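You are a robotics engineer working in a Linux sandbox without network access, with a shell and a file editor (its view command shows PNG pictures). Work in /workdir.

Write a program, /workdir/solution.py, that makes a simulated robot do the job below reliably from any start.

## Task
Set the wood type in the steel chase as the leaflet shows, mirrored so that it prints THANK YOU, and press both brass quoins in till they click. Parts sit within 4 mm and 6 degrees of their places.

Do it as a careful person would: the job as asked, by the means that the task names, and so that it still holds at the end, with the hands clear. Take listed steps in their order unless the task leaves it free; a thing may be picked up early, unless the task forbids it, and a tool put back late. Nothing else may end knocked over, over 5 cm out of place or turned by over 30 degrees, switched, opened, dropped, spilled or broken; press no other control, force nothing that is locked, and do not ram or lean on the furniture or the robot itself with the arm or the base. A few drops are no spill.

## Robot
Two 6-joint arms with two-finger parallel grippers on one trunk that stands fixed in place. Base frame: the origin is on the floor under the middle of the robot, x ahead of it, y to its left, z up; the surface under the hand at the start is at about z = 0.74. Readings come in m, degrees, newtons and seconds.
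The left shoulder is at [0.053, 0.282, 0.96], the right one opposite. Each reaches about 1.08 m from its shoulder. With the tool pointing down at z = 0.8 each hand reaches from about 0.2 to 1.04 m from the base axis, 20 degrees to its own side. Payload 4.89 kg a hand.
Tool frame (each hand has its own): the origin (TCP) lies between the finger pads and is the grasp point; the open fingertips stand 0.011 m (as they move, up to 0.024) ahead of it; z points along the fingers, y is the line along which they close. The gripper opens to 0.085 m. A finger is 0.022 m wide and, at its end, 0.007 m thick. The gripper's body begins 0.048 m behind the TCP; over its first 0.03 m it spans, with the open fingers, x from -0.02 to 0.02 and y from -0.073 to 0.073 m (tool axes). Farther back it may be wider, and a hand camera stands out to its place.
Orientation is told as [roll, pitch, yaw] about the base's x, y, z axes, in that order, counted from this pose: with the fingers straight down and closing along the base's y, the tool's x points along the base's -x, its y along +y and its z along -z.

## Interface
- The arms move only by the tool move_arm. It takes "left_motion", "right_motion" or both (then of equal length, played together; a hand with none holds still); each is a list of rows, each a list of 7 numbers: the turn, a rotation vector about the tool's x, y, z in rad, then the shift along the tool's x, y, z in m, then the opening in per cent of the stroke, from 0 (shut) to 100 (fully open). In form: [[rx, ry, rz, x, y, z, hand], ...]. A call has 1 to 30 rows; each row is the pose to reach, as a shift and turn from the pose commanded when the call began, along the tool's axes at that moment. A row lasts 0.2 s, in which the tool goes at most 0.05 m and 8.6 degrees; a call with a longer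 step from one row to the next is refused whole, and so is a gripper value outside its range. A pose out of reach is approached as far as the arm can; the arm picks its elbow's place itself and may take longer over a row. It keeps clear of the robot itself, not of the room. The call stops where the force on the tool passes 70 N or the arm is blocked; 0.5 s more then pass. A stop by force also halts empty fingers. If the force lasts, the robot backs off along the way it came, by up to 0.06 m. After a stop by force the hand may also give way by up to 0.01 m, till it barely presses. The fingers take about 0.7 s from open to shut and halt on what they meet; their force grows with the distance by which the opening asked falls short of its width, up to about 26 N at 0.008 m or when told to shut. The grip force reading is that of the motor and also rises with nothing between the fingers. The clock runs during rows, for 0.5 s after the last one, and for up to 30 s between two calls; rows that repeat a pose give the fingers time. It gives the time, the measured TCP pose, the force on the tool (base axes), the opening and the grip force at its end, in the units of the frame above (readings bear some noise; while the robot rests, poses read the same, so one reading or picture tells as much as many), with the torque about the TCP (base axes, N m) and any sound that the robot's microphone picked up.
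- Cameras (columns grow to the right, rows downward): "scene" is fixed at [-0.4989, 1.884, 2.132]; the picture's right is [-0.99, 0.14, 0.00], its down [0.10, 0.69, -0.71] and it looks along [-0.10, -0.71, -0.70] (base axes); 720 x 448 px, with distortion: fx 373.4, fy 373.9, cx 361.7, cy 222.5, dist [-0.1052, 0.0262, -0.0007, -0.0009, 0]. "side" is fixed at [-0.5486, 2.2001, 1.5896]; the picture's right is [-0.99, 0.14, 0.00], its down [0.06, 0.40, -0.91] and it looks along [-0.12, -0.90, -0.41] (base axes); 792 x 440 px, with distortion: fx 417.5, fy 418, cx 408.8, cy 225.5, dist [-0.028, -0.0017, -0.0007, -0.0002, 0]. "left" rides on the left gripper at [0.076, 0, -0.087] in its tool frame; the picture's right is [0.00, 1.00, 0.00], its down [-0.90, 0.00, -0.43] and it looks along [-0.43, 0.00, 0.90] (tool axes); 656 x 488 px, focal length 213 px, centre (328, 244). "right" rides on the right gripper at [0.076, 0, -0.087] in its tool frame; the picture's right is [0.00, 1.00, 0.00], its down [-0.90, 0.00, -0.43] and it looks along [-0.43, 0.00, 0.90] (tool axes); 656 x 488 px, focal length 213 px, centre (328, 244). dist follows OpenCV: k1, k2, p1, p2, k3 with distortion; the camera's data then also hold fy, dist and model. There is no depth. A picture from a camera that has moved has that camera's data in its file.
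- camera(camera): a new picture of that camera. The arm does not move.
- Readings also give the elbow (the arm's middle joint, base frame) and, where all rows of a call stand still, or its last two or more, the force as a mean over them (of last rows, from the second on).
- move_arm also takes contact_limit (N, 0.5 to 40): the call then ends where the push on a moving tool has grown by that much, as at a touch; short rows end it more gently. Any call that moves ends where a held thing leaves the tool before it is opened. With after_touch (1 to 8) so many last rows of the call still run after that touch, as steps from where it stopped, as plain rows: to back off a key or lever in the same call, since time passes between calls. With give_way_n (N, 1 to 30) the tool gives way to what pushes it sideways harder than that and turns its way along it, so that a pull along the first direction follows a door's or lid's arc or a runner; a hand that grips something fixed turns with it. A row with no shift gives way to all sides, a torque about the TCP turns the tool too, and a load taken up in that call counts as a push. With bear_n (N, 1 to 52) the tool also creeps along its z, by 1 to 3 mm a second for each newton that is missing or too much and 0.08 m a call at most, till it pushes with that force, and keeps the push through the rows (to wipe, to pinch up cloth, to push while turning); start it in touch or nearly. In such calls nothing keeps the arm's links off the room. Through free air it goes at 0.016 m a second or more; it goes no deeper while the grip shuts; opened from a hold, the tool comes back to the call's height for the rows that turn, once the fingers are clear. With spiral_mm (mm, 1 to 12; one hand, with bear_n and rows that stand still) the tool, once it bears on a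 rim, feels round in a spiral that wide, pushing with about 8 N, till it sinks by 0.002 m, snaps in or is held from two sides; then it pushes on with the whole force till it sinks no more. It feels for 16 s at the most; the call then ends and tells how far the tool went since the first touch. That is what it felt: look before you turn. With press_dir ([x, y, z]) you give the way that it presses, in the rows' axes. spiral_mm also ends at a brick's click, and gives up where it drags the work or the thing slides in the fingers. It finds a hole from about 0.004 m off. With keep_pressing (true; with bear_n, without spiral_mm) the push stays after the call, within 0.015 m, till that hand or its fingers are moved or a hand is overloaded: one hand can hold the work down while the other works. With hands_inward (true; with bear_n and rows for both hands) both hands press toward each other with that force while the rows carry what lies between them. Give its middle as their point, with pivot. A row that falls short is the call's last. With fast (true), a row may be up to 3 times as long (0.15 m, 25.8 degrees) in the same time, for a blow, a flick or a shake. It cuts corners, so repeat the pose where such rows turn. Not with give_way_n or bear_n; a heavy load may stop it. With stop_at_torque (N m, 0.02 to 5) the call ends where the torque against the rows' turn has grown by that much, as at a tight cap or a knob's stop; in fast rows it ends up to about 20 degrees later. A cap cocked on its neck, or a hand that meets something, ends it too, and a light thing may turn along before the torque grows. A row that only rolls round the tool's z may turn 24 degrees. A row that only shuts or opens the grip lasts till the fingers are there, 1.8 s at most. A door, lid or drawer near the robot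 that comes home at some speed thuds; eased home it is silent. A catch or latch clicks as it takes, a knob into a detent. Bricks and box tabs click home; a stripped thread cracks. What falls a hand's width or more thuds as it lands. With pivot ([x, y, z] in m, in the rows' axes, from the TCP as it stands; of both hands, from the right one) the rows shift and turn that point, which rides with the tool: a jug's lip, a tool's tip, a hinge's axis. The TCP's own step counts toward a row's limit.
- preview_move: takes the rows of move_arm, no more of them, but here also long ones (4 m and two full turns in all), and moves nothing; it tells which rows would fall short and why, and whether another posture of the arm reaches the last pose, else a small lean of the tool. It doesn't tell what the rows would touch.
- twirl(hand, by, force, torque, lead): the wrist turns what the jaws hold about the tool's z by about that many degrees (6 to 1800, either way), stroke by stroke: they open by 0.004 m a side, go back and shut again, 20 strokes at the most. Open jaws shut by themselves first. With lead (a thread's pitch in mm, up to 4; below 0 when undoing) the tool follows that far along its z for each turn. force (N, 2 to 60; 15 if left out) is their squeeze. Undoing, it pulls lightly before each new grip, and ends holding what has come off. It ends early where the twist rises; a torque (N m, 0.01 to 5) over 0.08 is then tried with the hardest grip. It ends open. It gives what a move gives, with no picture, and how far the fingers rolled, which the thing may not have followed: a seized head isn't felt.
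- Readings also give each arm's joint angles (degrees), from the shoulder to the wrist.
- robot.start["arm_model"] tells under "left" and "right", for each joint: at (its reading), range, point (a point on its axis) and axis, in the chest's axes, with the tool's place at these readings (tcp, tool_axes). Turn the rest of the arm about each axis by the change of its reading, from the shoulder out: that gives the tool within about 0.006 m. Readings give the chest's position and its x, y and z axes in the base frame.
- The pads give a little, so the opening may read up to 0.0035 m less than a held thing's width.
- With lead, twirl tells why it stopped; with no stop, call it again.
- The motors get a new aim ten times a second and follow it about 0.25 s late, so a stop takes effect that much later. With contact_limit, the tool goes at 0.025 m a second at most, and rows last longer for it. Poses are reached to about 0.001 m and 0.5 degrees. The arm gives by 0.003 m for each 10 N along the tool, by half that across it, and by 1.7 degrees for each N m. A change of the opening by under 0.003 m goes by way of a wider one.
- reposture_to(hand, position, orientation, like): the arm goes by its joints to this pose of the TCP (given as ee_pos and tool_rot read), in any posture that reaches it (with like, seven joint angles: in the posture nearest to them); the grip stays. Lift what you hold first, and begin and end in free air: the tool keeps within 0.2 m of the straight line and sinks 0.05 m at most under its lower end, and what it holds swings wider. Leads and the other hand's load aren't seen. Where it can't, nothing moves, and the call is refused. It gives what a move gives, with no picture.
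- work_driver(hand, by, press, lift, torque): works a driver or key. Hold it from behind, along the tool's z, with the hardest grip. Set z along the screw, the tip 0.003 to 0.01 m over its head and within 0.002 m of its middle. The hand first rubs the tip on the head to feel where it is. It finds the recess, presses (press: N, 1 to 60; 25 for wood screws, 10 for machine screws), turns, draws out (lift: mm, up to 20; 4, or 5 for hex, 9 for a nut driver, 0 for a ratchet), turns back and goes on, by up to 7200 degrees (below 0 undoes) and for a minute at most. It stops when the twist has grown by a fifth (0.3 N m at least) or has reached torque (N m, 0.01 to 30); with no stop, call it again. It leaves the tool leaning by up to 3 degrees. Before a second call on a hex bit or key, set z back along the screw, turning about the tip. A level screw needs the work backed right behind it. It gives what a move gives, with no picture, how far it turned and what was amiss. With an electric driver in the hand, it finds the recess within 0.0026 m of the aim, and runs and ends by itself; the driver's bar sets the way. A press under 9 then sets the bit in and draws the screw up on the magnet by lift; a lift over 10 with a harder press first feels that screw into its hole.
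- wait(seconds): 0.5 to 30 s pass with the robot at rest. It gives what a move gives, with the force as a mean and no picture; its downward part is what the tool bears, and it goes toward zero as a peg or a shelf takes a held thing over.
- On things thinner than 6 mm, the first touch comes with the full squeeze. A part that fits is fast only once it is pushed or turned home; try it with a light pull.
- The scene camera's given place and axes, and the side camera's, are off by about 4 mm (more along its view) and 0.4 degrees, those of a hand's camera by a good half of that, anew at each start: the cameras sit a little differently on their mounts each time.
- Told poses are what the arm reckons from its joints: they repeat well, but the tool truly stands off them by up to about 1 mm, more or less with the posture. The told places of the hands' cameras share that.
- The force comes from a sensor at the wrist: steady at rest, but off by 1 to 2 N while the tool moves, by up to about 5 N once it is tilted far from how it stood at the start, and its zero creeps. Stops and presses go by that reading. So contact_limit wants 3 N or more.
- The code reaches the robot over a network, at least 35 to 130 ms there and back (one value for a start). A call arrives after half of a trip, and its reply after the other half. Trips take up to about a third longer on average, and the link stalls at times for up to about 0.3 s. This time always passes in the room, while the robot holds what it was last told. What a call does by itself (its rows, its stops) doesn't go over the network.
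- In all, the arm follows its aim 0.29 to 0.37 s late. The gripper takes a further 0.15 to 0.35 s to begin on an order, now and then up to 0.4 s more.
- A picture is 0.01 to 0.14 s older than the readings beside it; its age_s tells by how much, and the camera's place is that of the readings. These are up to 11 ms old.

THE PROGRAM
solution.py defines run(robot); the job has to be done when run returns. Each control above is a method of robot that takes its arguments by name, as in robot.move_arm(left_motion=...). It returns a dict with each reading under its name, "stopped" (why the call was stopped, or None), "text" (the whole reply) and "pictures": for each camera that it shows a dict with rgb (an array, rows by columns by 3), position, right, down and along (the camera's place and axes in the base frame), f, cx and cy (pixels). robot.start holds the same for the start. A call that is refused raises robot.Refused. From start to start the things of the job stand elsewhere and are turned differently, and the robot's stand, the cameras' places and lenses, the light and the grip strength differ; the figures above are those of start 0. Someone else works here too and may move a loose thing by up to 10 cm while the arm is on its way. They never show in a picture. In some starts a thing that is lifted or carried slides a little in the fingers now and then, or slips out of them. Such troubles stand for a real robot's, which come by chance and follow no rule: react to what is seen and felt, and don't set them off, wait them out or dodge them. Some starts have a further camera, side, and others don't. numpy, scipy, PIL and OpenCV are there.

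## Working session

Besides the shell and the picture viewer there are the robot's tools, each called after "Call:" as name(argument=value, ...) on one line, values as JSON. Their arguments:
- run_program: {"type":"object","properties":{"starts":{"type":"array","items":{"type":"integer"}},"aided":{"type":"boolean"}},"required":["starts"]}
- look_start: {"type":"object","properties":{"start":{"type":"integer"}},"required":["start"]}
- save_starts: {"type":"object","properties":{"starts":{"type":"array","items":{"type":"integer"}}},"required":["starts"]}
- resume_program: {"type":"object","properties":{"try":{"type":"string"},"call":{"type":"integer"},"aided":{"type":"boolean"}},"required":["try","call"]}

Start 0 reads:
t: 0.0
left_ee_pos: [0.6085, 0.2574, 0.9989]
left_tool_rot: [0.0, 0.0, 0.1]
left_contact_force: [0.0, 0.0, 0.0]
left_ft_torque: [0.0, 0.0, 0.0]
left_gripper_width: 0.0853
left_grasp_force: 0.2
left_joint angles: [3.0, 12.0, 0.0, 98.1, 110.0, 90.0, 3.1]
left_elbow: [0.1481, 0.4078, 1.3759]
right_ee_pos: [0.6889, -0.3623, 1.0468]
right_tool_rot: [-0.2, -0.2, 0.0]
right_contact_force: [0.0, 0.0, 0.0]
right_ft_torque: [0.0, 0.0, 0.0]
right_gripper_width: 0.0853
right_grasp_force: 0.1
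right_joint angles: [-7.0, 18.0, 0.0, 83.1, 101.3, 90.1, -7.0]
right_elbow: [0.1912, -0.4289, 1.3639]
chest position: [0.0001, 0.0, 0.9599]
chest axes: [[1.0, 0.0004, 0.0], [-0.0004, 1.0, 0.0], [0.0, 0.0, 1.0]]
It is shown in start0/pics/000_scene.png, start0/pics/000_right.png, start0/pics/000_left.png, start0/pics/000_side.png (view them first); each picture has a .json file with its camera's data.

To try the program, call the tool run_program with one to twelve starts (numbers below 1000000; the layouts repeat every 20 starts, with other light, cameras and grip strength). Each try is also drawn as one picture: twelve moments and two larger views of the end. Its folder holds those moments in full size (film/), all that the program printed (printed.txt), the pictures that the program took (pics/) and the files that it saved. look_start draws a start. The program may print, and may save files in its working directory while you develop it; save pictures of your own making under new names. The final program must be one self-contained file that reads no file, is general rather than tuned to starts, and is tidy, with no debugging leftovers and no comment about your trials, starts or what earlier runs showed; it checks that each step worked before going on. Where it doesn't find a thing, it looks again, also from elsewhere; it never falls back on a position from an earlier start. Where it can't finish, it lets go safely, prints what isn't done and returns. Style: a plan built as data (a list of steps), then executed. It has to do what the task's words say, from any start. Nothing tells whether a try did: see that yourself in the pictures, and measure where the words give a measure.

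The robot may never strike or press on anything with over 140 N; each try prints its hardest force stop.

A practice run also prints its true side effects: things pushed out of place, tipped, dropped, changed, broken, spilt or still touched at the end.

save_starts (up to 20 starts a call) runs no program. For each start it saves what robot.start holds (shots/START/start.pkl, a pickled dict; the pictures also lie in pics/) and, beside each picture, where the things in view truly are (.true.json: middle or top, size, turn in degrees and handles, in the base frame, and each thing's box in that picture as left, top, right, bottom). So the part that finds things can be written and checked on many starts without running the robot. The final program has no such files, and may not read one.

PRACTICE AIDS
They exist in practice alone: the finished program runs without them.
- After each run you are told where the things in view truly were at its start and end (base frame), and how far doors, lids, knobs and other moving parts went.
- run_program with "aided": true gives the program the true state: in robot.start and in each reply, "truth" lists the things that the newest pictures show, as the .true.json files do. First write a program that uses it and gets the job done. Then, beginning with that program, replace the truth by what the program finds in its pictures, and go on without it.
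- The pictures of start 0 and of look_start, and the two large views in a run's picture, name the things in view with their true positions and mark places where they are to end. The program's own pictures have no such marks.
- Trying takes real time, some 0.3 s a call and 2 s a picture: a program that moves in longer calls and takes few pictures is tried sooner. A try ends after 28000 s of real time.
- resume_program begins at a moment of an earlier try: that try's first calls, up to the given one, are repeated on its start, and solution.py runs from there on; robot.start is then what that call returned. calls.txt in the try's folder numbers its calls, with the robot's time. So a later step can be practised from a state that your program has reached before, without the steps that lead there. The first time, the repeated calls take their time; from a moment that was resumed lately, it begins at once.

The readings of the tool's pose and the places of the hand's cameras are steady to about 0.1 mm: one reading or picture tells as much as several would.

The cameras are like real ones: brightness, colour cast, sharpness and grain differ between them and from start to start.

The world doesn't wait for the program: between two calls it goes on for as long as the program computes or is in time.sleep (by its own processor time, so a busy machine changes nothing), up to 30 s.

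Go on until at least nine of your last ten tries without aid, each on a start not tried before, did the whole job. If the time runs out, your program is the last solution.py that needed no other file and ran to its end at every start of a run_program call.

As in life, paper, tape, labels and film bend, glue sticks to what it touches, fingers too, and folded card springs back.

```bash
cd /workdir; ls -laR . | head -50; cat start0/pics/*.json; nproc; free -g; python3 -c "import cv2, scipy, numpy; print(cv2.__version__, scipy.__version__, numpy.__version__)"
```

```text
.:
total 16
drwxr-xr-x  4 agent agent 4096 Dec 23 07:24 .
drwxr-xr-x 22 root  root  4096 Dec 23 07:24 ..
drwxr-xr-x  2 agent agent 4096 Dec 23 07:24 pics
drwxr-xr-x  3 agent agent 4096 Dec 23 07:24 start0

./pics:
total 8
drwxr-xr-x 2 agent agent 4096 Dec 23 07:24 .
drwxr-xr-x 4 agent agent 4096 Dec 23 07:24 ..

./start0:
total 12
drwxr-xr-x 3 agent agent 4096 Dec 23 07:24 .
drwxr-xr-x 4 agent agent 4096 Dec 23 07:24 ..
drwxr-xr-x 2 agent agent 4096 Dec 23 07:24 pics

./start0/pics:
total 1904
drwxr-xr-x 2 agent agent   4096 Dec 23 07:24 .
drwxr-xr-x 3 agent agent   4096 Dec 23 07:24 ..
-rw-r--r-- 1 agent agent    196 Jan  1  1970 000_left.json
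-rw-r--r-- 1 agent agent 415778 Jan  1  1970 000_left.png
-rw-r--r-- 1 agent agent    196 Jan  1  1970 000_right.json
-rw-r--r-- 1 agent agent 388634 Jan  1  1970 000_right.png
-rw-r--r-- 1 agent agent    276 Jan  1  1970 000_scene.json
-rw-r--r-- 1 agent agent 551020 Jan  1  1970 000_scene.png
-rw-r--r-- 1 agent agent    279 Jan  1  1970 000_side.json
-rw-r--r-- 1 agent agent 564067 Jan  1  1970 000_side.png
{"position": [0.5332, 0.2572, 1.0859], "right": [-0.0008, 1.0, -0.0016], "down": [0.9027, 0.0013, 0.4303], "along": [0.4303, -0.001, -0.9027], "f": 212.9, "cx": 328.0, "cy": 244.0, "age_s": 0.047}{"position": [0.6136, -0.3622, 1.133], "right": [0.0011, 1.0, -0.0042], "down": [0.9011, 0.0008, 0.4337], "along": [0.4337, -0.0042, -0.9011], "f": 212.9, "cx": 328.0, "cy": 244.0, "age_s": 0.022}{"position": [-0.4989, 1.884, 2.132], "right": [-0.9905, 0.1375, 0.0], "down": [0.0965, 0.6947, -0.7128], "along": [-0.098, -0.7061, -0.7013], "f": 373.4, "cx": 361.7, "cy": 222.5, "fy": 373.9, "dist": [-0.1052, 0.0262, -0.0007, -0.0009, 0], "model": "radial", "age_s": 0.062}{"position": [-0.5486, 2.2001, 1.5896], "right": [-0.9908, 0.1356, 0.0], "down": [0.0553, 0.4044, -0.9129], "along": [-0.1238, -0.9045, -0.4081], "f": 417.5, "cx": 408.8, "cy": 225.5, "fy": 418.0, "dist": [-0.028, -0.0017, -0.0007, -0.0002, 0], "model": "radial", "age_s": 0.048}2
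               total        used        free      shared  buff/cache   available
Mem:               3           0           3           0           0           3
Swap:              0           0           0
4.12.0 1.16.1 2.3.5
```

View /workdir/start0/pics/000_scene.png

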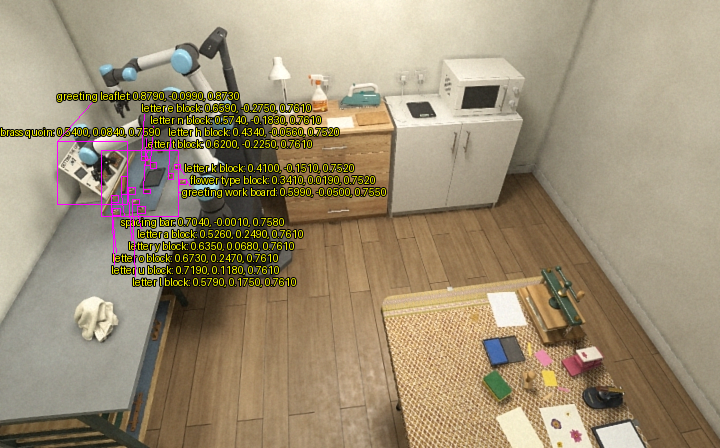

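View /workdir/start0/pics/000_right.png

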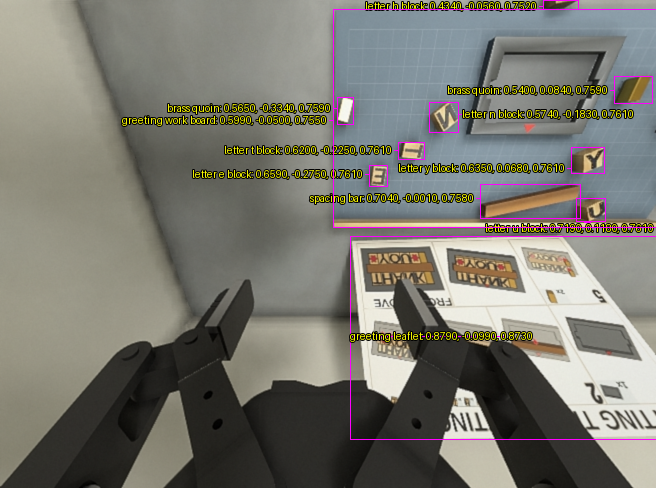

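View /workdir/start0/pics/000_left.png

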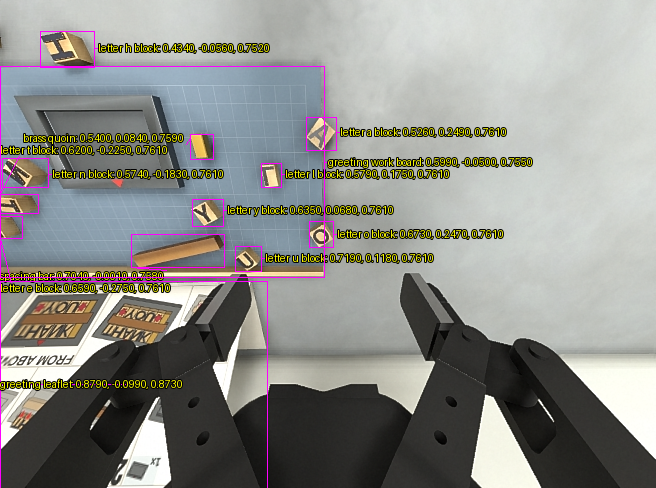

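View /workdir/start0/pics/000_side.png

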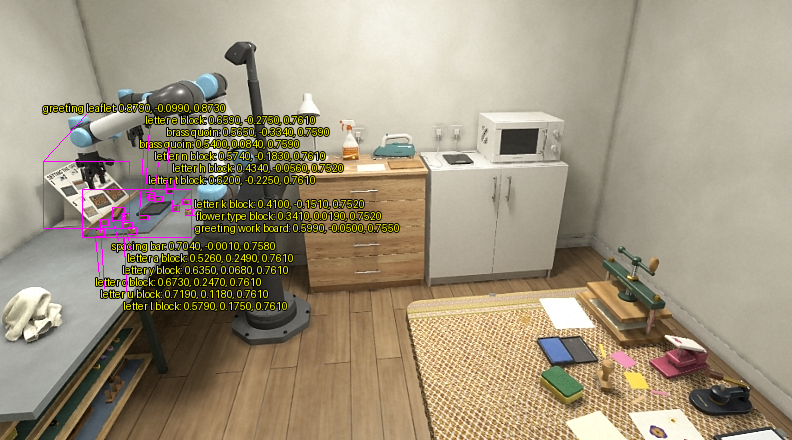

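Call:
save_starts(starts=[0,1,2,3,4,5,6,7,8,9,10,11,12,13,14,15,16,17,18,19])

```text
shots/0: start.pkl, pics/000_scene.true.json, pics/000_right.true.json, pics/000_left.true.json, pics/000_side.true.json
shots/1: start.pkl, pics/000_scene.true.json, pics/000_right.true.json, pics/000_left.true.json, pics/000_side.true.json
shots/2: start.pkl, pics/000_scene.true.json, pics/000_right.true.json, pics/000_left.true.json, pics/000_side.true.json
shots/3: start.pkl, pics/000_scene.true.json, pics/000_right.true.json, pics/000_left.true.json, pics/000_side.true.json
shots/4: start.pkl, pics/000_scene.true.json, pics/000_right.true.json, pics/000_left.true.json, pics/000_side.true.json
shots/5: start.pkl, pics/000_scene.true.json, pics/000_right.true.json, pics/000_left.true.json, pics/000_side.true.json
shots/6: start.pkl, pics/000_scene.true.json, pics/000_right.true.json, pics/000_left.true.json, pics/000_side.true.json
shots/7: start.pkl, pics/000_scene.true.json, pics/000_right.true.json, pics/000_left.true.json, pics/000_side.true.json
shots/8: start.pkl, pics/000_scene.true.json, pics/000_right.true.json, pics/000_left.true.json, pics/000_side.true.json
shots/9: start.pkl, pics/000_scene.true.json, pics/000_right.true.json, pics/000_left.true.json, pics/000_side.true.json
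shots/10: start.pkl, pics/000_scene.true.json, pics/000_right.true.json, pics/000_left.true.json, pics/000_side.true.json
shots/11: start.pkl, pics/000_scene.true.json, pics/000_right.true.json, pics/000_left.true.json, pics/000_side.true.json
shots/12: start.pkl, pics/000_scene.true.json, pics/000_right.true.json, pics/000_left.true.json, pics/000_side.true.json
shots/13: start.pkl, pics/000_scene.true.json, pics/000_right.true.json, pics/000_left.true.json, pics/000_side.true.json
shots/14: start.pkl, pics/000_scene.true.json, pics/000_right.true.json, pics/000_left.true.json, pics/000_side.true.json
shots/15: start.pkl, pics/000_scene.true.json, pics/000_right.true.json, pics/000_left.true.json, pics/000_side.true.json
shots/16: start.pkl, pics/000_scene.true.json, pics/000_right.true.json, pics/000_left.true.json, pics/000_side.true.json
shots/17: start.pkl, pics/000_scene.true.json, pics/000_right.true.json, pics/000_left.true.json, pics/000_side.true.json
shots/18: start.pkl, pics/000_scene.true.json, pics/000_right.true.json, pics/000_left.true.json, pics/000_side.true.json
shots/19: start.pkl, pics/000_scene.true.json, pics/000_right.true.json, pics/000_left.true.json, pics/000_side.true.json
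```

```bash
cd /workdir; ls -R shots/0; cat shots/0/pics/000_scene.true.json; echo; python3 -c "
import pickle
d=pickle.load(open('shots/0/start.pkl','rb'))
for k,v in d.items():
    if k=='pictures':
        for c,p in v.items(): print(c,{a:(b if a!='rgb' else b.shape) for a,b in p.items()})
    else: print(k,v)
"
```

```text
shots/0:
pics
start.pkl

shots/0/pics:
000_left.json
000_left.png
000_left.true.json
000_right.json
000_right.png
000_right.true.json
000_scene.json
000_scene.png
000_scene.true.json
000_side.json
000_side.png
000_side.true.json
{"time_s": 0.0, "things": [{"name": "spacing bar", "centre": [0.704, -0.001, 0.758], "size": [0.154, 0.022, 0.018], "yaw": 103.0, "tilt": 0, "foot_top_z": [0.749, 0.767], "box": [121, 176, 127, 194]}, {"name": "letter t block", "centre": [0.62, -0.225, 0.761], "size": [0.022, 0.03, 0.023], "yaw": -5.0, "tilt": 0, "foot_top_z": [0.749, 0.772], "box": [145, 159, 150, 165]}, {"name": "letter h block", "centre": [0.434, -0.056, 0.752], "size": [0.025, 0.03, 0.023], "yaw": 8.0, "tilt": 0, "foot_top_z": [0.74, 0.763], "box": [168, 173, 173, 179]}, {"name": "letter a block", "centre": [0.526, 0.249, 0.761], "size": [0.026, 0.03, 0.023], "yaw": 50.0, "tilt": 0, "foot_top_z": [0.749, 0.772], "box": [137, 206, 145, 213]}, {"name": "letter n block", "centre": [0.574, -0.183, 0.761], "size": [0.024, 0.03, 0.023], "yaw": -50.0, "tilt": 0, "foot_top_z": [0.749, 0.772], "box": [150, 162, 156, 168]}, {"name": "letter k block", "centre": [0.41, -0.151, 0.752], "size": [0.023, 0.03, 0.023], "yaw": -115.0, "tilt": 0, "foot_top_z": [0.74, 0.763], "box": [174, 164, 180, 169]}, {"name": "flower type block", "centre": [0.341, 0.019, 0.752], "size": [0.021, 0.03, 0.023], "yaw": 91.0, "tilt": 0, "foot_top_z": [0.74, 0.763], "box": [179, 179, 186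, 184]}, {"name": "letter y block", "centre": [0.635, 0.068, 0.761], "size": [0.027, 0.03, 0.023], "yaw": 116.0, "tilt": 0, "foot_top_z": [0.749, 0.772], "box": [128, 187, 135, 194]}, {"name": "letter o block", "centre": [0.673, 0.247, 0.761], "size": [0.028, 0.03, 0.023], "yaw": 122.0, "tilt": 0, "foot_top_z": [0.749, 0.772], "box": [112, 208, 120, 215]}, {"name": "letter u block", "centre": [0.719, 0.118, 0.761], "size": [0.025, 0.03, 0.023], "yaw": 124.0, "tilt": 0, "foot_top_z": [0.749, 0.772], "box": [111, 195, 118, 202]}, {"name": "brass quoin", "centre": [0.54, 0.084, 0.759], "size": [0.016, 0.03, 0.021], "yaw": 92.0, "tilt": 0, "foot_top_z": [0.749, 0.77], "box": [143, 189, 150, 193]}, {"name": "brass quoin", "centre": [0.565, -0.334, 0.759], "size": [0.016, 0.03, 0.021], "yaw": 76.0, "tilt": 0, "foot_top_z": [0.749, 0.77]}, {"name": "letter l block", "centre": [0.579, 0.175, 0.761], "size": [0.019, 0.03, 0.023], "yaw": -85.0, "tilt": 0, "foot_top_z": [0.749, 0.772], "box": [132, 199, 139, 204]}, {"name": "letter e block", "centre": [0.659, -0.275, 0.761], "size": [0.021, 0.03, 0.023], "yaw": 86.0, "tilt": 0, "foot_top_z": [0.749, 0.772], "box": [141, 156, 147, 160]}, {"name": "greeting leaflet", "centre": [0.879, -0.099, 0.873], "size": [0.42, 0.193, 0.265], "yaw": -88.0, "tilt": 0, "foot_top_z": [0.74, 1.005], "box": [57, 141, 127, 204]}, {"name": "greeting work board", "centre": [0.599, -0.05, 0.755], "size": [0.6, 0.3, 0.031], "yaw": -90.0, "tilt": 0, "foot_top_z": [0.74, 0.771], "box": [101, 150, 178, 216]}]}
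stopped None
text t: 0.0
left_ee_pos: [0.6085, 0.2574, 0.9989]
left_tool_rot: [0.0, 0.0, 0.1]
left_contact_force: [0.0, 0.0, 0.0]
left_ft_torque: [0.0, 0.0, 0.0]
left_gripper_width: 0.0853
left_grasp_force: 0.2
left_joint angles: [3.0, 12.0, 0.0, 98.1, 110.0, 90.0, 3.1]
left_elbow: [0.1481, 0.4078, 1.3759]
right_ee_pos: [0.6889, -0.3623, 1.0468]
right_tool_rot: [-0.2, -0.2, 0.0]
right_contact_force: [0.0, 0.0, 0.0]
right_ft_torque: [0.0, 0.0, 0.0]
right_gripper_width: 0.0853
right_grasp_force: 0.1
right_joint angles: [-7.0, 18.0, 0.0, 83.1, 101.3, 90.1, -7.0]
right_elbow: [0.1912, -0.4289, 1.3639]
chest position: [0.0001, 0.0, 0.9599]
chest axes: [[1.0, 0.0004, 0.0], [-0.0004, 1.0, 0.0], [0.0, 0.0, 1.0]]
t 0.0
left_ee_pos [0.6085, 0.2574, 0.9989]
left_tool_rot [0.0, 0.0, 0.1]
left_contact_force [0.0, 0.0, 0.0]
left_ft_torque [0.0, 0.0, 0.0]
left_gripper_width 0.0853
left_grasp_force 0.2
left_joint angles [3.0, 12.0, 0.0, 98.1, 110.0, 90.0, 3.1]
left_elbow [0.1481, 0.4078, 1.3759]
right_ee_pos [0.6889, -0.3623, 1.0468]
right_tool_rot [-0.2, -0.2, 0.0]
right_contact_force [0.0, 0.0, 0.0]
right_ft_torque [0.0, 0.0, 0.0]
right_gripper_width 0.0853
right_grasp_force 0.1
right_joint angles [-7.0, 18.0, 0.0, 83.1, 101.3, 90.1, -7.0]
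right_elbow [0.1912, -0.4289, 1.3639]
chest position [0.0001, 0.0, 0.9599]
chest axes [[1.0, 0.0004, 0.0], [-0.0004, 1.0, 0.0], [0.0, 0.0, 1.0]]
scene {'position': array([-0.4989,  1.884 ,  2.132 ]), 'right': array([-0.9905,  0.1375,  0.    ]), 'down': array([ 0.0965,  0.6947, -0.7128]), 'along': array([-0.098 , -0.7061, -0.7013]), 'f': 373.4, 'cx': 361.7, 'cy': 222.5, 'fy': 373.9, 'dist': array([-0.1052,  0.0262, -0.0007, -0.0009,  0.    ]), 'model': 'radial', 'age_s': 0.062, 'rgb': (448, 720, 3)}
right {'position': array([ 0.6136, -0.3622,  1.133 ]), 'right': array([ 0.0011,  1.    , -0.0042]), 'down': array([9.011e-01, 8.000e-04, 4.337e-01]), 'along': array([ 0.4337, -0.0042, -0.9011]), 'f': 212.9, 'cx': 328.0, 'cy': 244.0, 'age_s': 0.022, 'rgb': (488, 656, 3)}
left {'position': array([0.5332, 0.2572, 1.0859]), 'right': array([-8.0e-04,  1.0e+00, -1.6e-03]), 'down': array([0.9027, 0.0013, 0.4303]), 'along': array([ 0.4303, -0.001 , -0.9027]), 'f': 212.9, 'cx': 328.0, 'cy': 244.0, 'age_s': 0.047, 'rgb': (488, 656, 3)}
side {'position': array([-0.5486,  2.2001,  1.5896]), 'right': array([-0.9908,  0.1356,  0.    ]), 'down': array([ 0.0553,  0.4044, -0.9129]), 'along': array([-0.1238, -0.9045, -0.4081]), 'f': 417.5, 'cx': 408.8, 'cy': 225.5, 'fy': 418.0, 'dist': array([-0.028 , -0.0017, -0.0007, -0.0002,  0.    ]), 'model': 'radial', 'age_s': 0.048, 'rgb': (440, 792, 3)}
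arm_model {'left': {'at': [2.98, 12.0, 0.0, 98.06, 110.03, 89.98, 3.06], 'range': [[-170.0, 170.0], [-95.0, 112.0], [0.0, 0.0], [2.0, 164.0], [-66.0, 273.0], [-170.0, 170.0], [-175.0, 175.0]], 'point': [[0.06, 0.42, 0.0], [0.0528, 0.2822, 0.0], [0.0528, 0.2822, 0.0], [0.1479, 0.4084, 0.4157], [0.5156, 0.3893, 0.2813], [0.509, 0.2624, 0.2813], [0.6088, 0.2572, 0.1812]], 'axis': [[0.0, 0.0, -1.0], [0.052, 0.9986, 0.0], [0.0, 0.0, 0.0], [0.052, 0.9986, 0.0], [-0.052, -0.9986, 0.0], [0.9986, -0.052, -0.0005], [0.0005, 0.0002, 1.0]], 'slides': [False, False, False, False, False, False, False], 'tcp': [0.6087, 0.2572, 0.0392], 'tool_axes': [[-1.0, -0.0015, 0.0005], [-0.0015, 1.0, -0.0002], [-0.0005, -0.0002, -1.0]]}, 'right': {'at': [-6.98, 18.02, 0.0, 83.13, 101.35, 90.13, -6.96], 'range': [[-170.0, 170.0], [-95.0, 112.0], [0.0, 0.0], [2.0, 164.0], [-66.0, 273.0], [-170.0, 170.0], [-175.0, 175.0]], 'point': [[0.06, -0.42, 0.0], [0.0768, -0.283, 0.0], [0.0768, -0.283, 0.0], [0.1913, -0.429, 0.4042], [0.5731, -0.4758, 0.3284], [0.5885, -0.3497, 0.3284], [0.6881, -0.3621, 0.2287]], 'axis': [[0.0, 0.0, 1.0], [0.1215, 0.9926, 0.0], [0.0, 0.0, 0.0], [0.1215, 0.9926, 0.0], [-0.1215, -0.9926, 0.0], [-0.9926, 0.1215, -0.0035], [0.0032, -0.0027, -1.0]], 'slides': [False, False, False, False, False, False, False], 'tcp': [0.6886, -0.3625, 0.0867], 'tool_axes': [[-1.0, 0.0003, -0.0032], [0.0003, 1.0, -0.0027], [0.0032, -0.0027, -1.0]]}}
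```

```bash
cd /workdir; mkdir -p dev; cat > dev/truth.py <<'E'
import json,glob,pickle
def truth(s):
    out=[]
    for f in sorted(glob.glob(f'/workdir/shots/{s}/pics/*.true.json')):
        for t in json.load(open(f))['things']:
            if not any(o['name']==t['name'] and o['centre']==t['centre'] for o in out): out.append(t)
    return out
if __name__=='__main__':
    for s in range(20):
        d=pickle.load(open(f'/workdir/shots/{s}/start.pkl','rb'))
        print('---',s,d['left_ee_pos'],d['right_ee_pos'],d['chest position'],list(d['pictures']),d['pictures']['left']['f'],d['pictures']['right']['f'])
        if s<6:
          for t in sorted(truth(s),key=lambda t:t['name']): print('   ',t['name'],t['centre'],t['size'],t['yaw'],t['tilt'],t['foot_top_z'])
        else:
          print('    ',len(truth(s)),[(t['centre'],t['yaw']) for t in truth(s) if 'greeting' in t['name']], ''.join(sorted(t['name'].split()[1][0] for t in truth(s) if 'letter' in t['name'])), sum('flower' in t['name'] for t in truth(s)), set(t['tilt'] for t in truth(s)))
E
python3 dev/truth.py
```

```text
--- 0 [0.6085, 0.2574, 0.9989] [0.6889, -0.3623, 1.0468] [0.0001, 0.0, 0.9599] ['scene', 'right', 'left', 'side'] 212.9 212.9
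    brass quoin [0.54, 0.084, 0.759] [0.016, 0.03, 0.021] 92.0 0 [0.749, 0.77]
    brass quoin [0.565, -0.334, 0.759] [0.016, 0.03, 0.021] 76.0 0 [0.749, 0.77]
    flower type block [0.341, 0.019, 0.752] [0.021, 0.03, 0.023] 91.0 0 [0.74, 0.763]
    greeting leaflet [0.879, -0.099, 0.873] [0.42, 0.193, 0.265] -88.0 0 [0.74, 1.005]
    greeting work board [0.599, -0.05, 0.755] [0.6, 0.3, 0.031] -90.0 0 [0.74, 0.771]
    letter a block [0.526, 0.249, 0.761] [0.026, 0.03, 0.023] 50.0 0 [0.749, 0.772]
    letter e block [0.659, -0.275, 0.761] [0.021, 0.03, 0.023] 86.0 0 [0.749, 0.772]
    letter h block [0.434, -0.056, 0.752] [0.025, 0.03, 0.023] 8.0 0 [0.74, 0.763]
    letter k block [0.41, -0.151, 0.752] [0.023, 0.03, 0.023] -115.0 0 [0.74, 0.763]
    letter l block [0.579, 0.175, 0.761] [0.019, 0.03, 0.023] -85.0 0 [0.749, 0.772]
    letter n block [0.574, -0.183, 0.761] [0.024, 0.03, 0.023] -50.0 0 [0.749, 0.772]
    letter o block [0.673, 0.247, 0.761] [0.028, 0.03, 0.023] 122.0 0 [0.749, 0.772]
    letter t block [0.62, -0.225, 0.761] [0.022, 0.03, 0.023] -5.0 0 [0.749, 0.772]
    letter u block [0.719, 0.118, 0.761] [0.025, 0.03, 0.023] 124.0 0 [0.749, 0.772]
    letter y block [0.635, 0.068, 0.761] [0.027, 0.03, 0.023] 116.0 0 [0.749, 0.772]
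    spacing bar [0.704, -0.001, 0.758] [0.154, 0.022, 0.018] 103.0 0 [0.749, 0.767]
--- 1 [0.6149, 0.1248, 1.0716] [0.5939, -0.2819, 1.0303] [0.0002, -0.0001, 0.9599] ['scene', 'right', 'left', 'side'] 212.9 212.9
    brass quoin [0.554, -0.118, 0.759] [0.016, 0.03, 0.021] -113.0 0 [0.749, 0.77]
    brass quoin [0.619, -0.332, 0.748] [0.016, 0.03, 0.021] 66.0 90 [0.74, 0.756]
    flower type block [0.432, -0.126, 0.756] [0.021, 0.03, 0.023] -112.0 21 [0.74, 0.772]
    flower type block [0.414, -0.076, 0.75] [0.021, 0.03, 0.023] 27.0 90 [0.74, 0.761]
    letter a block [0.489, 0.151, 0.761] [0.026, 0.03, 0.023] -133.0 0 [0.749, 0.772]
    letter e block [0.659, -0.225, 0.761] [0.021, 0.03, 0.023] 86.0 0 [0.749, 0.772]
    letter h block [0.487, -0.315, 0.756] [0.025, 0.03, 0.023] 52.0 18 [0.74, 0.773]
    letter k block [0.635, -0.06, 0.761] [0.023, 0.03, 0.023] 148.0 0 [0.749, 0.772]
    letter l block [0.579, 0.225, 0.761] [0.019, 0.03, 0.023] -85.0 0 [0.749, 0.772]
    letter n block [0.542, 0.15, 0.761] [0.024, 0.03, 0.023] 15.0 0 [0.749, 0.772]
    letter o block [0.605, 0.297, 0.761] [0.028, 0.03, 0.023] 132.0 0 [0.749, 0.772]
    letter t block [0.479, -0.196, 0.761] [0.022, 0.03, 0.023] 139.0 0 [0.749, 0.772]
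    letter u block [0.351, 0.006, 0.752] [0.025, 0.03, 0.023] 175.0 0 [0.74, 0.763]
    letter y block [0.426, 0.179, 0.752] [0.027, 0.03, 0.023] -88.0 0 [0.74, 0.763]
    spacing bar [0.703, -0.055, 0.758] [0.154, 0.022, 0.018] -100.0 0 [0.749, 0.767]
    steel chase [0.539, 0.0, 0.756] [0.174, 0.116, 0.015] -90.0 0 [0.749, 0.764]
--- 2 [0.5398, 0.1509, 1.082] [0.6456, -0.2768, 1.0774] [0.0, -0.0001, 0.9602] ['scene', 'right', 'left', 'side'] 212.9 212.9
    brass quoin [0.714, 0.29, 0.759] [0.016, 0.03, 0.021] 146.0 0 [0.749, 0.77]
    brass quoin [0.437, -0.307, 0.75] [0.016, 0.03, 0.021] 13.0 0 [0.74, 0.761]
    flower type block [0.37, -0.014, 0.752] [0.021, 0.03, 0.023] -72.0 0 [0.74, 0.763]
    flower type block [0.383, -0.154, 0.752] [0.021, 0.03, 0.023] -136.0 0 [0.74, 0.763]
    letter a block [0.7, -0.014, 0.761] [0.026, 0.03, 0.023] 90.0 0 [0.749, 0.772]
    letter e block [0.659, -0.225, 0.761] [0.021, 0.03, 0.023] 86.0 0 [0.749, 0.772]
    letter h block [0.723, -0.125, 0.761] [0.025, 0.03, 0.023] 104.0 0 [0.749, 0.772]
    letter k block [0.661, 0.098, 0.761] [0.023, 0.03, 0.023] -28.0 0 [0.749, 0.772]
    letter l block [0.579, 0.225, 0.761] [0.019, 0.03, 0.023] -85.0 0 [0.749, 0.772]
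    letter n block [0.479, 0.187, 0.761] [0.024, 0.03, 0.023] 98.0 0 [0.749, 0.772]
    letter o block [0.432, -0.119, 0.756] [0.028, 0.03, 0.023] -101.0 21 [0.74, 0.772]
    letter t block [0.586, -0.218, 0.761] [0.022, 0.03, 0.023] 130.0 0 [0.749, 0.772]
    letter u block [0.6, -0.313, 0.756] [0.025, 0.03, 0.023] -9.0 25 [0.74, 0.773]
    letter y block [0.629, 0.18, 0.761] [0.027, 0.03, 0.023] -9.0 0 [0.749, 0.772]
    spacing bar [0.6, 0.304, 0.757] [0.154, 0.022, 0.018] 19.0 15 [0.74, 0.775]
    steel chase [0.539, 0.0, 0.756] [0.174, 0.116, 0.015] -90.0 0 [0.749, 0.764]
--- 3 [0.5456, 0.1287, 0.9928] [0.6015, -0.3842, 1.032] [0.0, 0.0, 0.96] ['scene', 'right', 'left', 'side'] 212.9 212.9
    brass quoin [0.35, 0.032, 0.75] [0.016, 0.03, 0.021] -114.0 0 [0.74, 0.761]
    brass quoin [0.651, -0.1, 0.759] [0.016, 0.03, 0.021] -44.0 0 [0.749, 0.77]
    flower type block [0.525, -0.315, 0.756] [0.021, 0.03, 0.023] 22.0 23 [0.74, 0.773]
    flower type block [0.631, 0.175, 0.761] [0.021, 0.03, 0.023] -147.0 0 [0.749, 0.772]
    greeting work board [0.599, 0.0, 0.755] [0.6, 0.3, 0.031] -90.0 0 [0.74, 0.771]
    letter a block [0.675, 0.283, 0.761] [0.026, 0.03, 0.023] -84.0 0 [0.749, 0.772]
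    letter h block [0.374, -0.188, 0.752] [0.025, 0.03, 0.023] -97.0 0 [0.74, 0.763]
    letter k block [0.541, 0.18, 0.761] [0.023, 0.03, 0.023] 107.0 0 [0.749, 0.772]
    letter l block [0.579, 0.225, 0.761] [0.019, 0.03, 0.023] -85.0 0 [0.749, 0.772]
    letter n block [0.637, 0.01, 0.761] [0.024, 0.03, 0.023] 81.0 0 [0.749, 0.772]
    letter o block [0.398, -0.036, 0.752] [0.028, 0.03, 0.023] 79.0 0 [0.74, 0.763]
    letter t block [0.539, -0.19, 0.761] [0.022, 0.03, 0.023] -158.0 0 [0.749, 0.772]
    letter u block [0.602, -0.177, 0.761] [0.025, 0.03, 0.023] -50.0 0 [0.749, 0.772]
    letter y block [0.585, 0.267, 0.761] [0.027, 0.03, 0.023] -8.0 0 [0.749, 0.772]
    spacing bar [0.697, 0.005, 0.758] [0.154, 0.022, 0.018] -87.0 0 [0.749, 0.767]
    steel chase [0.539, 0.0, 0.756] [0.174, 0.116, 0.015] -90.0 0 [0.749, 0.764]
--- 4 [0.6372, 0.1297, 0.9943] [0.6384, -0.3924, 1.0429] [-0.0001, 0.0, 0.9599] ['scene', 'right', 'left', 'side'] 212.9 212.9
    brass quoin [0.56, -0.267, 0.759] [0.016, 0.03, 0.021] -57.0 0 [0.749, 0.77]
    brass quoin [0.654, -0.175, 0.759] [0.016, 0.03, 0.021] -81.0 0 [0.749, 0.77]
    flower type block [0.383, -0.259, 0.752] [0.021, 0.03, 0.023] 36.0 0 [0.74, 0.763]
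    flower type block [0.718, -0.156, 0.761] [0.021, 0.03, 0.023] 49.0 0 [0.749, 0.772]
    greeting work board [0.599, 0.0, 0.755] [0.6, 0.3, 0.031] -90.0 0 [0.74, 0.771]
    letter a block [0.628, -0.01, 0.761] [0.026, 0.03, 0.023] 95.0 0 [0.749, 0.772]
    letter h block [0.621, -0.338, 0.752] [0.025, 0.03, 0.023] 41.0 0 [0.74, 0.763]
    letter k block [0.706, 0.187, 0.761] [0.023, 0.03, 0.023] 177.0 0 [0.749, 0.772]
    letter l block [0.579, 0.225, 0.761] [0.019, 0.03, 0.023] -85.0 0 [0.749, 0.772]
    letter n block [0.725, -0.099, 0.761] [0.024, 0.03, 0.023] -96.0 0 [0.749, 0.772]
    letter o block [0.43, 0.056, 0.752] [0.028, 0.03, 0.023] 12.0 0 [0.74, 0.763]
    letter t block [0.451, -0.203, 0.761] [0.022, 0.03, 0.023] 2.0 0 [0.749, 0.772]
    letter u block [0.612, -0.285, 0.761] [0.025, 0.03, 0.023] 0.0 0 [0.749, 0.772]
    letter y block [0.583, 0.276, 0.761] [0.027, 0.03, 0.023] -142.0 0 [0.749, 0.772]
    spacing bar [0.697, 0.005, 0.758] [0.154, 0.022, 0.018] -87.0 0 [0.749, 0.767]
    steel chase [0.539, 0.0, 0.756] [0.174, 0.116, 0.015] -90.0 0 [0.749, 0.764]
--- 5 [0.5208, 0.2066, 1.0851] [0.5545, -0.2704, 0.9866] [-0.0, 0.0001, 0.9601] ['scene', 'right', 'left', 'side'] 212.9 212.9
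    brass quoin [0.379, -0.026, 0.75] [0.016, 0.03, 0.021] 93.0 0 [0.74, 0.761]
    brass quoin [0.408, 0.085, 0.75] [0.016, 0.03, 0.021] 58.0 0 [0.74, 0.761]
    flower type block [0.592, -0.121, 0.761] [0.021, 0.03, 0.023] -159.0 0 [0.749, 0.772]
    flower type block [0.433, -0.3, 0.752] [0.021, 0.03, 0.023] 40.0 0 [0.74, 0.763]
    letter a block [0.694, 0.145, 0.761] [0.026, 0.03, 0.023] -103.0 0 [0.749, 0.772]
    letter e block [0.659, -0.225, 0.761] [0.021, 0.03, 0.023] 86.0 0 [0.749, 0.772]
    letter h block [0.563, -0.179, 0.761] [0.025, 0.03, 0.023] -50.0 0 [0.749, 0.772]
    letter k block [0.553, 0.281, 0.761] [0.023, 0.03, 0.023] 66.0 0 [0.749, 0.772]
    letter l block [0.579, 0.225, 0.761] [0.019, 0.03, 0.023] -85.0 0 [0.749, 0.772]
    letter n block [0.362, 0.037, 0.752] [0.024, 0.03, 0.023] 173.0 0 [0.74, 0.763]
    letter o block [0.414, 0.221, 0.752] [0.028, 0.03, 0.023] 86.0 0 [0.74, 0.763]
    letter t block [0.561, 0.117, 0.761] [0.022, 0.03, 0.023] -122.0 0 [0.749, 0.772]
    letter u block [0.669, -0.102, 0.761] [0.025, 0.03, 0.023] 170.0 0 [0.749, 0.772]
    letter y block [0.721, 0.204, 0.761] [0.027, 0.03, 0.023] 12.0 0 [0.749, 0.772]
    spacing bar [0.697, 0.005, 0.758] [0.154, 0.022, 0.018] -87.0 0 [0.749, 0.767]
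    steel chase [0.539, 0.0, 0.756] [0.174, 0.116, 0.015] -90.0 0 [0.749, 0.764]
--- 6 [0.5992, 0.2403, 0.993] [0.5657, -0.2038, 1.0479] [0.0, -0.0002, 0.9599] ['scene', 'right', 'left', 'side'] 212.9 212.9
     16 [] aehklnotuy 2 {0, 90}
--- 7 [0.5382, 0.1578, 1.0329] [0.663, -0.3165, 1.0905] [-0.0, -0.0001, 0.96] ['scene', 'right', 'left', 'side'] 212.9 212.9
     16 [] aehklnotuy 2 {0}
--- 8 [0.5897, 0.2229, 1.0479] [0.6374, -0.2736, 1.0184] [-0.0, 0.0001, 0.9599] ['scene', 'right', 'left', 'side'] 212.9 212.9
     16 [] aehklnotuy 2 {0, 90, 180, 22}
--- 9 [0.5365, 0.1631, 1.0767] [0.5264, -0.345, 1.0946] [-0.0001, 0.0001, 0.96] ['scene', 'right', 'left', 'side'] 212.9 212.9
     16 [([0.599, 0.0, 0.755], -90.0)] ahklnotuy 2 {0, 90, 26, 30}
--- 10 [0.5591, 0.206, 1.0593] [0.6885, -0.3298, 0.9896] [0.0001, 0.0001, 0.9601] ['scene', 'right', 'left', 'side'] 212.9 212.9
     16 [([0.599, -0.1, 0.755], -90.0)] aehklnotuy 2 {0, 25}
--- 11 [0.6639, 0.2178, 0.9876] [0.6961, -0.3002, 1.051] [-0.0, 0.0001, 0.96] ['scene', 'right', 'left', 'side'] 212.9 212.9
     16 [([0.599, 0.05, 0.755], -90.0)] ahklnotuy 2 {0, 29}
--- 12 [0.704, 0.3442, 1.0211] [0.5544, -0.2881, 1.0783] [-0.0001, -0.0, 0.96] ['scene', 'right', 'left', 'side'] 212.9 212.9
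     16 [([0.875, 0.019, 0.873], -92.0)] aehklnotuy 2 {0}
--- 13 [0.4999, 0.2534, 1.0809] [0.5576, -0.2077, 1.0013] [-0.0, -0.0002, 0.96] ['scene', 'right', 'left', 'side'] 212.9 212.9
     16 [] aehklnotuy 2 {0, 90}
--- 14 [0.5553, 0.2363, 1.0579] [0.5483, -0.2548, 1.0045] [-0.0, 0.0001, 0.9601] ['scene', 'right', 'left', 'side'] 212.9 212.9
     16 [([0.599, -0.1, 0.755], -90.0)] aehknotuy 2 {0}
--- 15 [0.5488, 0.1138, 1.0694] [0.5534, -0.3293, 1.0109] [-0.0, -0.0002, 0.96] ['scene', 'right', 'left', 'side'] 212.9 212.9
     16 [] aehklnotuy 2 {0, 23}
--- 16 [0.6679, 0.1634, 1.0247] [0.6749, -0.4414, 1.0084] [0.0, 0.0001, 0.96] ['scene', 'right', 'left', 'side'] 212.9 212.9
     16 [([0.599, 0.0, 0.755], -90.0)] aehklnotuy 2 {0, 23}
--- 17 [0.6141, 0.3256, 1.0283] [0.6342, -0.2848, 1.0356] [-0.0, 0.0001, 0.9599] ['scene', 'right', 'left', 'side'] 212.9 212.9
     16 [([0.599, 0.0, 0.755], -90.0)] aehklnotuy 2 {0, 6, 17, 18, 22, 90}
--- 18 [0.5347, 0.1684, 1.0427] [0.5153, -0.2215, 1.0718] [0.0001, 0.0001, 0.9602] ['scene', 'right', 'left', 'side'] 212.9 212.9
     16 [] aehklnotuy 2 {0, 34, 19, 20, 90}
--- 19 [0.5725, 0.2465, 1.0405] [0.5513, -0.2526, 1.0809] [0.0001, 0.0001, 0.96] ['scene', 'right', 'left', 'side'] 212.9 212.9
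     16 [] aehklnotuy 2 {0, 25}
```

```bash
cd /workdir; python3 - <<'E'
import sys; sys.path.insert(0,'dev')
from truth import truth
for s in range(20):
    T=truth(s)
    print('---',s, [(t['centre'],t['yaw']) for t in T if 'chase' in t['name']])
    for t in sorted(T,key=lambda t:t['name']):
        if t['tilt']!=0 or 'bar' in t['name']: print('   ',t['name'],t['centre'],t['yaw'],t['tilt'],t['foot_top_z'], {k:v for k,v in t.items() if k not in('name','centre','size','yaw','tilt','foot_top_z','box')})
import numpy as np
P=np.array([t['centre'] for s in range(20) for t in truth(s) if 'greeting' not in t['name']])
print(P.min(0),P.max(0))
E
python3 - <<'E'
import pickle,cv2,numpy as np
ims=[]
for s in range(20):
    d=pickle.load(open(f'/workdir/shots/{s}/start.pkl','rb'))
    ims.append(np.hstack([d['pictures']['right']['rgb'],d['pictures']['left']['rgb']])[:,:,::-1])
for k in range(0,20,4):
    cv2.imwrite(f'/workdir/dev/m{k}.png',np.vstack([i[:330] for i in ims[k:k+4]]))
E
```

```text
--- 0 []
    spacing bar [0.704, -0.001, 0.758] 103.0 0 [0.749, 0.767] {}
--- 1 [([0.539, 0.0, 0.756], -90.0)]
    brass quoin [0.619, -0.332, 0.748] 66.0 90 [0.74, 0.756] {}
    flower type block [0.432, -0.126, 0.756] -112.0 21 [0.74, 0.772] {}
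    flower type block [0.414, -0.076, 0.75] 27.0 90 [0.74, 0.761] {}
    letter h block [0.487, -0.315, 0.756] 52.0 18 [0.74, 0.773] {}
    spacing bar [0.703, -0.055, 0.758] -100.0 0 [0.749, 0.767] {}
--- 2 [([0.539, 0.0, 0.756], -90.0)]
    letter o block [0.432, -0.119, 0.756] -101.0 21 [0.74, 0.772] {}
    letter u block [0.6, -0.313, 0.756] -9.0 25 [0.74, 0.773] {}
    spacing bar [0.6, 0.304, 0.757] 19.0 15 [0.74, 0.775] {}
--- 3 [([0.539, 0.0, 0.756], -90.0)]
    flower type block [0.525, -0.315, 0.756] 22.0 23 [0.74, 0.773] {}
    spacing bar [0.697, 0.005, 0.758] -87.0 0 [0.749, 0.767] {}
--- 4 [([0.539, 0.0, 0.756], -90.0)]
    spacing bar [0.697, 0.005, 0.758] -87.0 0 [0.749, 0.767] {}
--- 5 [([0.539, 0.0, 0.756], -90.0)]
    spacing bar [0.697, 0.005, 0.758] -87.0 0 [0.749, 0.767] {}
--- 6 [([0.539, 0.0, 0.756], -90.0)]
    letter a block [0.418, -0.008, 0.753] 28.0 90 [0.74, 0.766] {}
    spacing bar [0.505, 0.228, 0.758] 82.0 0 [0.749, 0.767] {}
--- 7 [([0.539, -0.05, 0.756], -90.0)]
    spacing bar [0.697, -0.045, 0.758] -87.0 0 [0.749, 0.767] {}
--- 8 [([0.539, 0.0, 0.756], -90.0)]
    brass quoin [0.41, 0.053, 0.75] -1.0 180 [0.74, 0.761] {}
    flower type block [0.438, -0.177, 0.757] -123.0 22 [0.739, 0.775] {}
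    letter t block [0.591, -0.327, 0.751] -35.0 90 [0.74, 0.762] {}
    spacing bar [0.697, 0.005, 0.758] -87.0 0 [0.749, 0.767] {}
--- 9 [([0.539, 0.0, 0.756], -90.0)]
    letter h block [0.509, -0.331, 0.752] 71.0 90 [0.74, 0.765] {}
    letter t block [0.427, -0.165, 0.751] -168.0 90 [0.74, 0.762] {}
    letter u block [0.578, -0.312, 0.757] 56.0 26 [0.739, 0.775] {}
    letter y block [0.531, 0.314, 0.756] -74.0 30 [0.739, 0.773] {}
    spacing bar [0.711, 0.022, 0.758] -96.0 0 [0.749, 0.767] {}
--- 10 []
    letter h block [0.435, -0.32, 0.757] -108.0 25 [0.74, 0.774] {}
    spacing bar [0.687, -0.021, 0.758] 92.0 0 [0.749, 0.767] {}
--- 11 [([0.539, 0.05, 0.756], -90.0)]
    letter y block [0.699, 0.361, 0.757] 5.0 29 [0.74, 0.774] {}
    spacing bar [0.697, 0.055, 0.758] -87.0 0 [0.749, 0.767] {}
--- 12 []
    spacing bar [0.697, 0.005, 0.758] -87.0 0 [0.749, 0.767] {}
--- 13 [([0.539, 0.05, 0.756], -90.0)]
    brass quoin [0.425, 0.19, 0.748] -152.0 90 [0.74, 0.756] {}
    letter h block [0.475, -0.276, 0.752] 21.0 90 [0.74, 0.765] {}
    letter n block [0.576, 0.379, 0.752] -57.0 90 [0.74, 0.764] {}
    spacing bar [0.697, 0.055, 0.758] -87.0 0 [0.749, 0.767] {}
--- 14 [([0.539, -0.1, 0.756], -90.0)]
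    spacing bar [0.644, 0.188, 0.758] -174.0 0 [0.749, 0.767] {}
--- 15 [([0.539, 0.0, 0.756], -90.0)]
    flower type block [0.461, -0.314, 0.756] 21.0 23 [0.74, 0.773] {}
    spacing bar [0.697, 0.005, 0.758] -87.0 0 [0.749, 0.767] {}
--- 16 []
    letter y block [0.439, 0.178, 0.757] -26.0 23 [0.739, 0.775] {}
    spacing bar [0.697, 0.005, 0.758] -87.0 0 [0.749, 0.767] {}
--- 17 []
    brass quoin [0.425, -0.108, 0.748] 172.0 90 [0.74, 0.756] {}
    flower type block [0.434, -0.201, 0.756] 102.0 22 [0.74, 0.773] {}
    flower type block [0.428, -0.058, 0.75] -13.0 90 [0.74, 0.761] {}
    letter h block [0.619, -0.315, 0.757] 39.0 17 [0.74, 0.774] {}
    letter y block [0.474, 0.314, 0.757] 134.0 18 [0.74, 0.774] {}
    spacing bar [0.429, 0.23, 0.756] 24.0 6 [0.74, 0.772] {}
--- 18 [([0.539, 0.0, 0.756], -90.0)]
    flower type block [0.46, -0.325, 0.75] -108.0 90 [0.74, 0.761] {}
    letter a block [0.434, 0.033, 0.756] 153.0 34 [0.739, 0.773] {}
    letter h block [0.63, -0.319, 0.756] -16.0 19 [0.74, 0.772] {}
    letter u block [0.507, -0.318, 0.756] 164.0 20 [0.74, 0.772] {}
    spacing bar [0.68, -0.037, 0.758] -130.0 0 [0.749, 0.767] {}
--- 19 [([0.539, 0.0, 0.756], -90.0)]
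    letter y block [0.434, 0.222, 0.756] -111.0 25 [0.74, 0.773] {}
    spacing bar [0.687, 0.04, 0.758] 100.0 0 [0.749, 0.767] {}
[ 0.333 -0.392  0.748] [0.725 0.379 0.761]
```

Call:
look_start(start=8)

```text
t: 0.0
left_ee_pos: [0.5897, 0.2229, 1.0479]
left_tool_rot: [0.0, 0.0, 0.0]
left_contact_force: [0.0, 0.0, 0.0]
left_ft_torque: [0.0, 0.0, 0.0]
left_gripper_width: 0.085
left_grasp_force: 0.0
left_joint angles: [6.7, 9.1, 0.0, 94.1, 103.2, 90.0, 6.7]
left_elbow: [0.126, 0.4049, 1.3801]
right_ee_pos: [0.6374, -0.2736, 1.0184]
right_tool_rot: [0.0, 0.0, 0.0]
right_contact_force: [0.0, 0.0, 0.0]
right_ft_torque: [0.0, 0.0, 0.0]
right_gripper_width: 0.085
right_grasp_force: 0.1
right_joint angles: [1.2, 14.2, 0.0, 92.3, 106.5, 90.0, 1.2]
right_elbow: [0.164, -0.4109, 1.372]
chest position: [-0.0, 0.0001, 0.9599]
chest axes: [[1.0, 0.0, 0.0], [0.0, 1.0, 0.0], [0.0, 0.0, 1.0]]
pictures: runs/002_start8/pics/000_scene.png, runs/002_start8/pics/000_right.png, runs/002_start8/pics/000_left.png, runs/002_start8/pics/000_side.png
```

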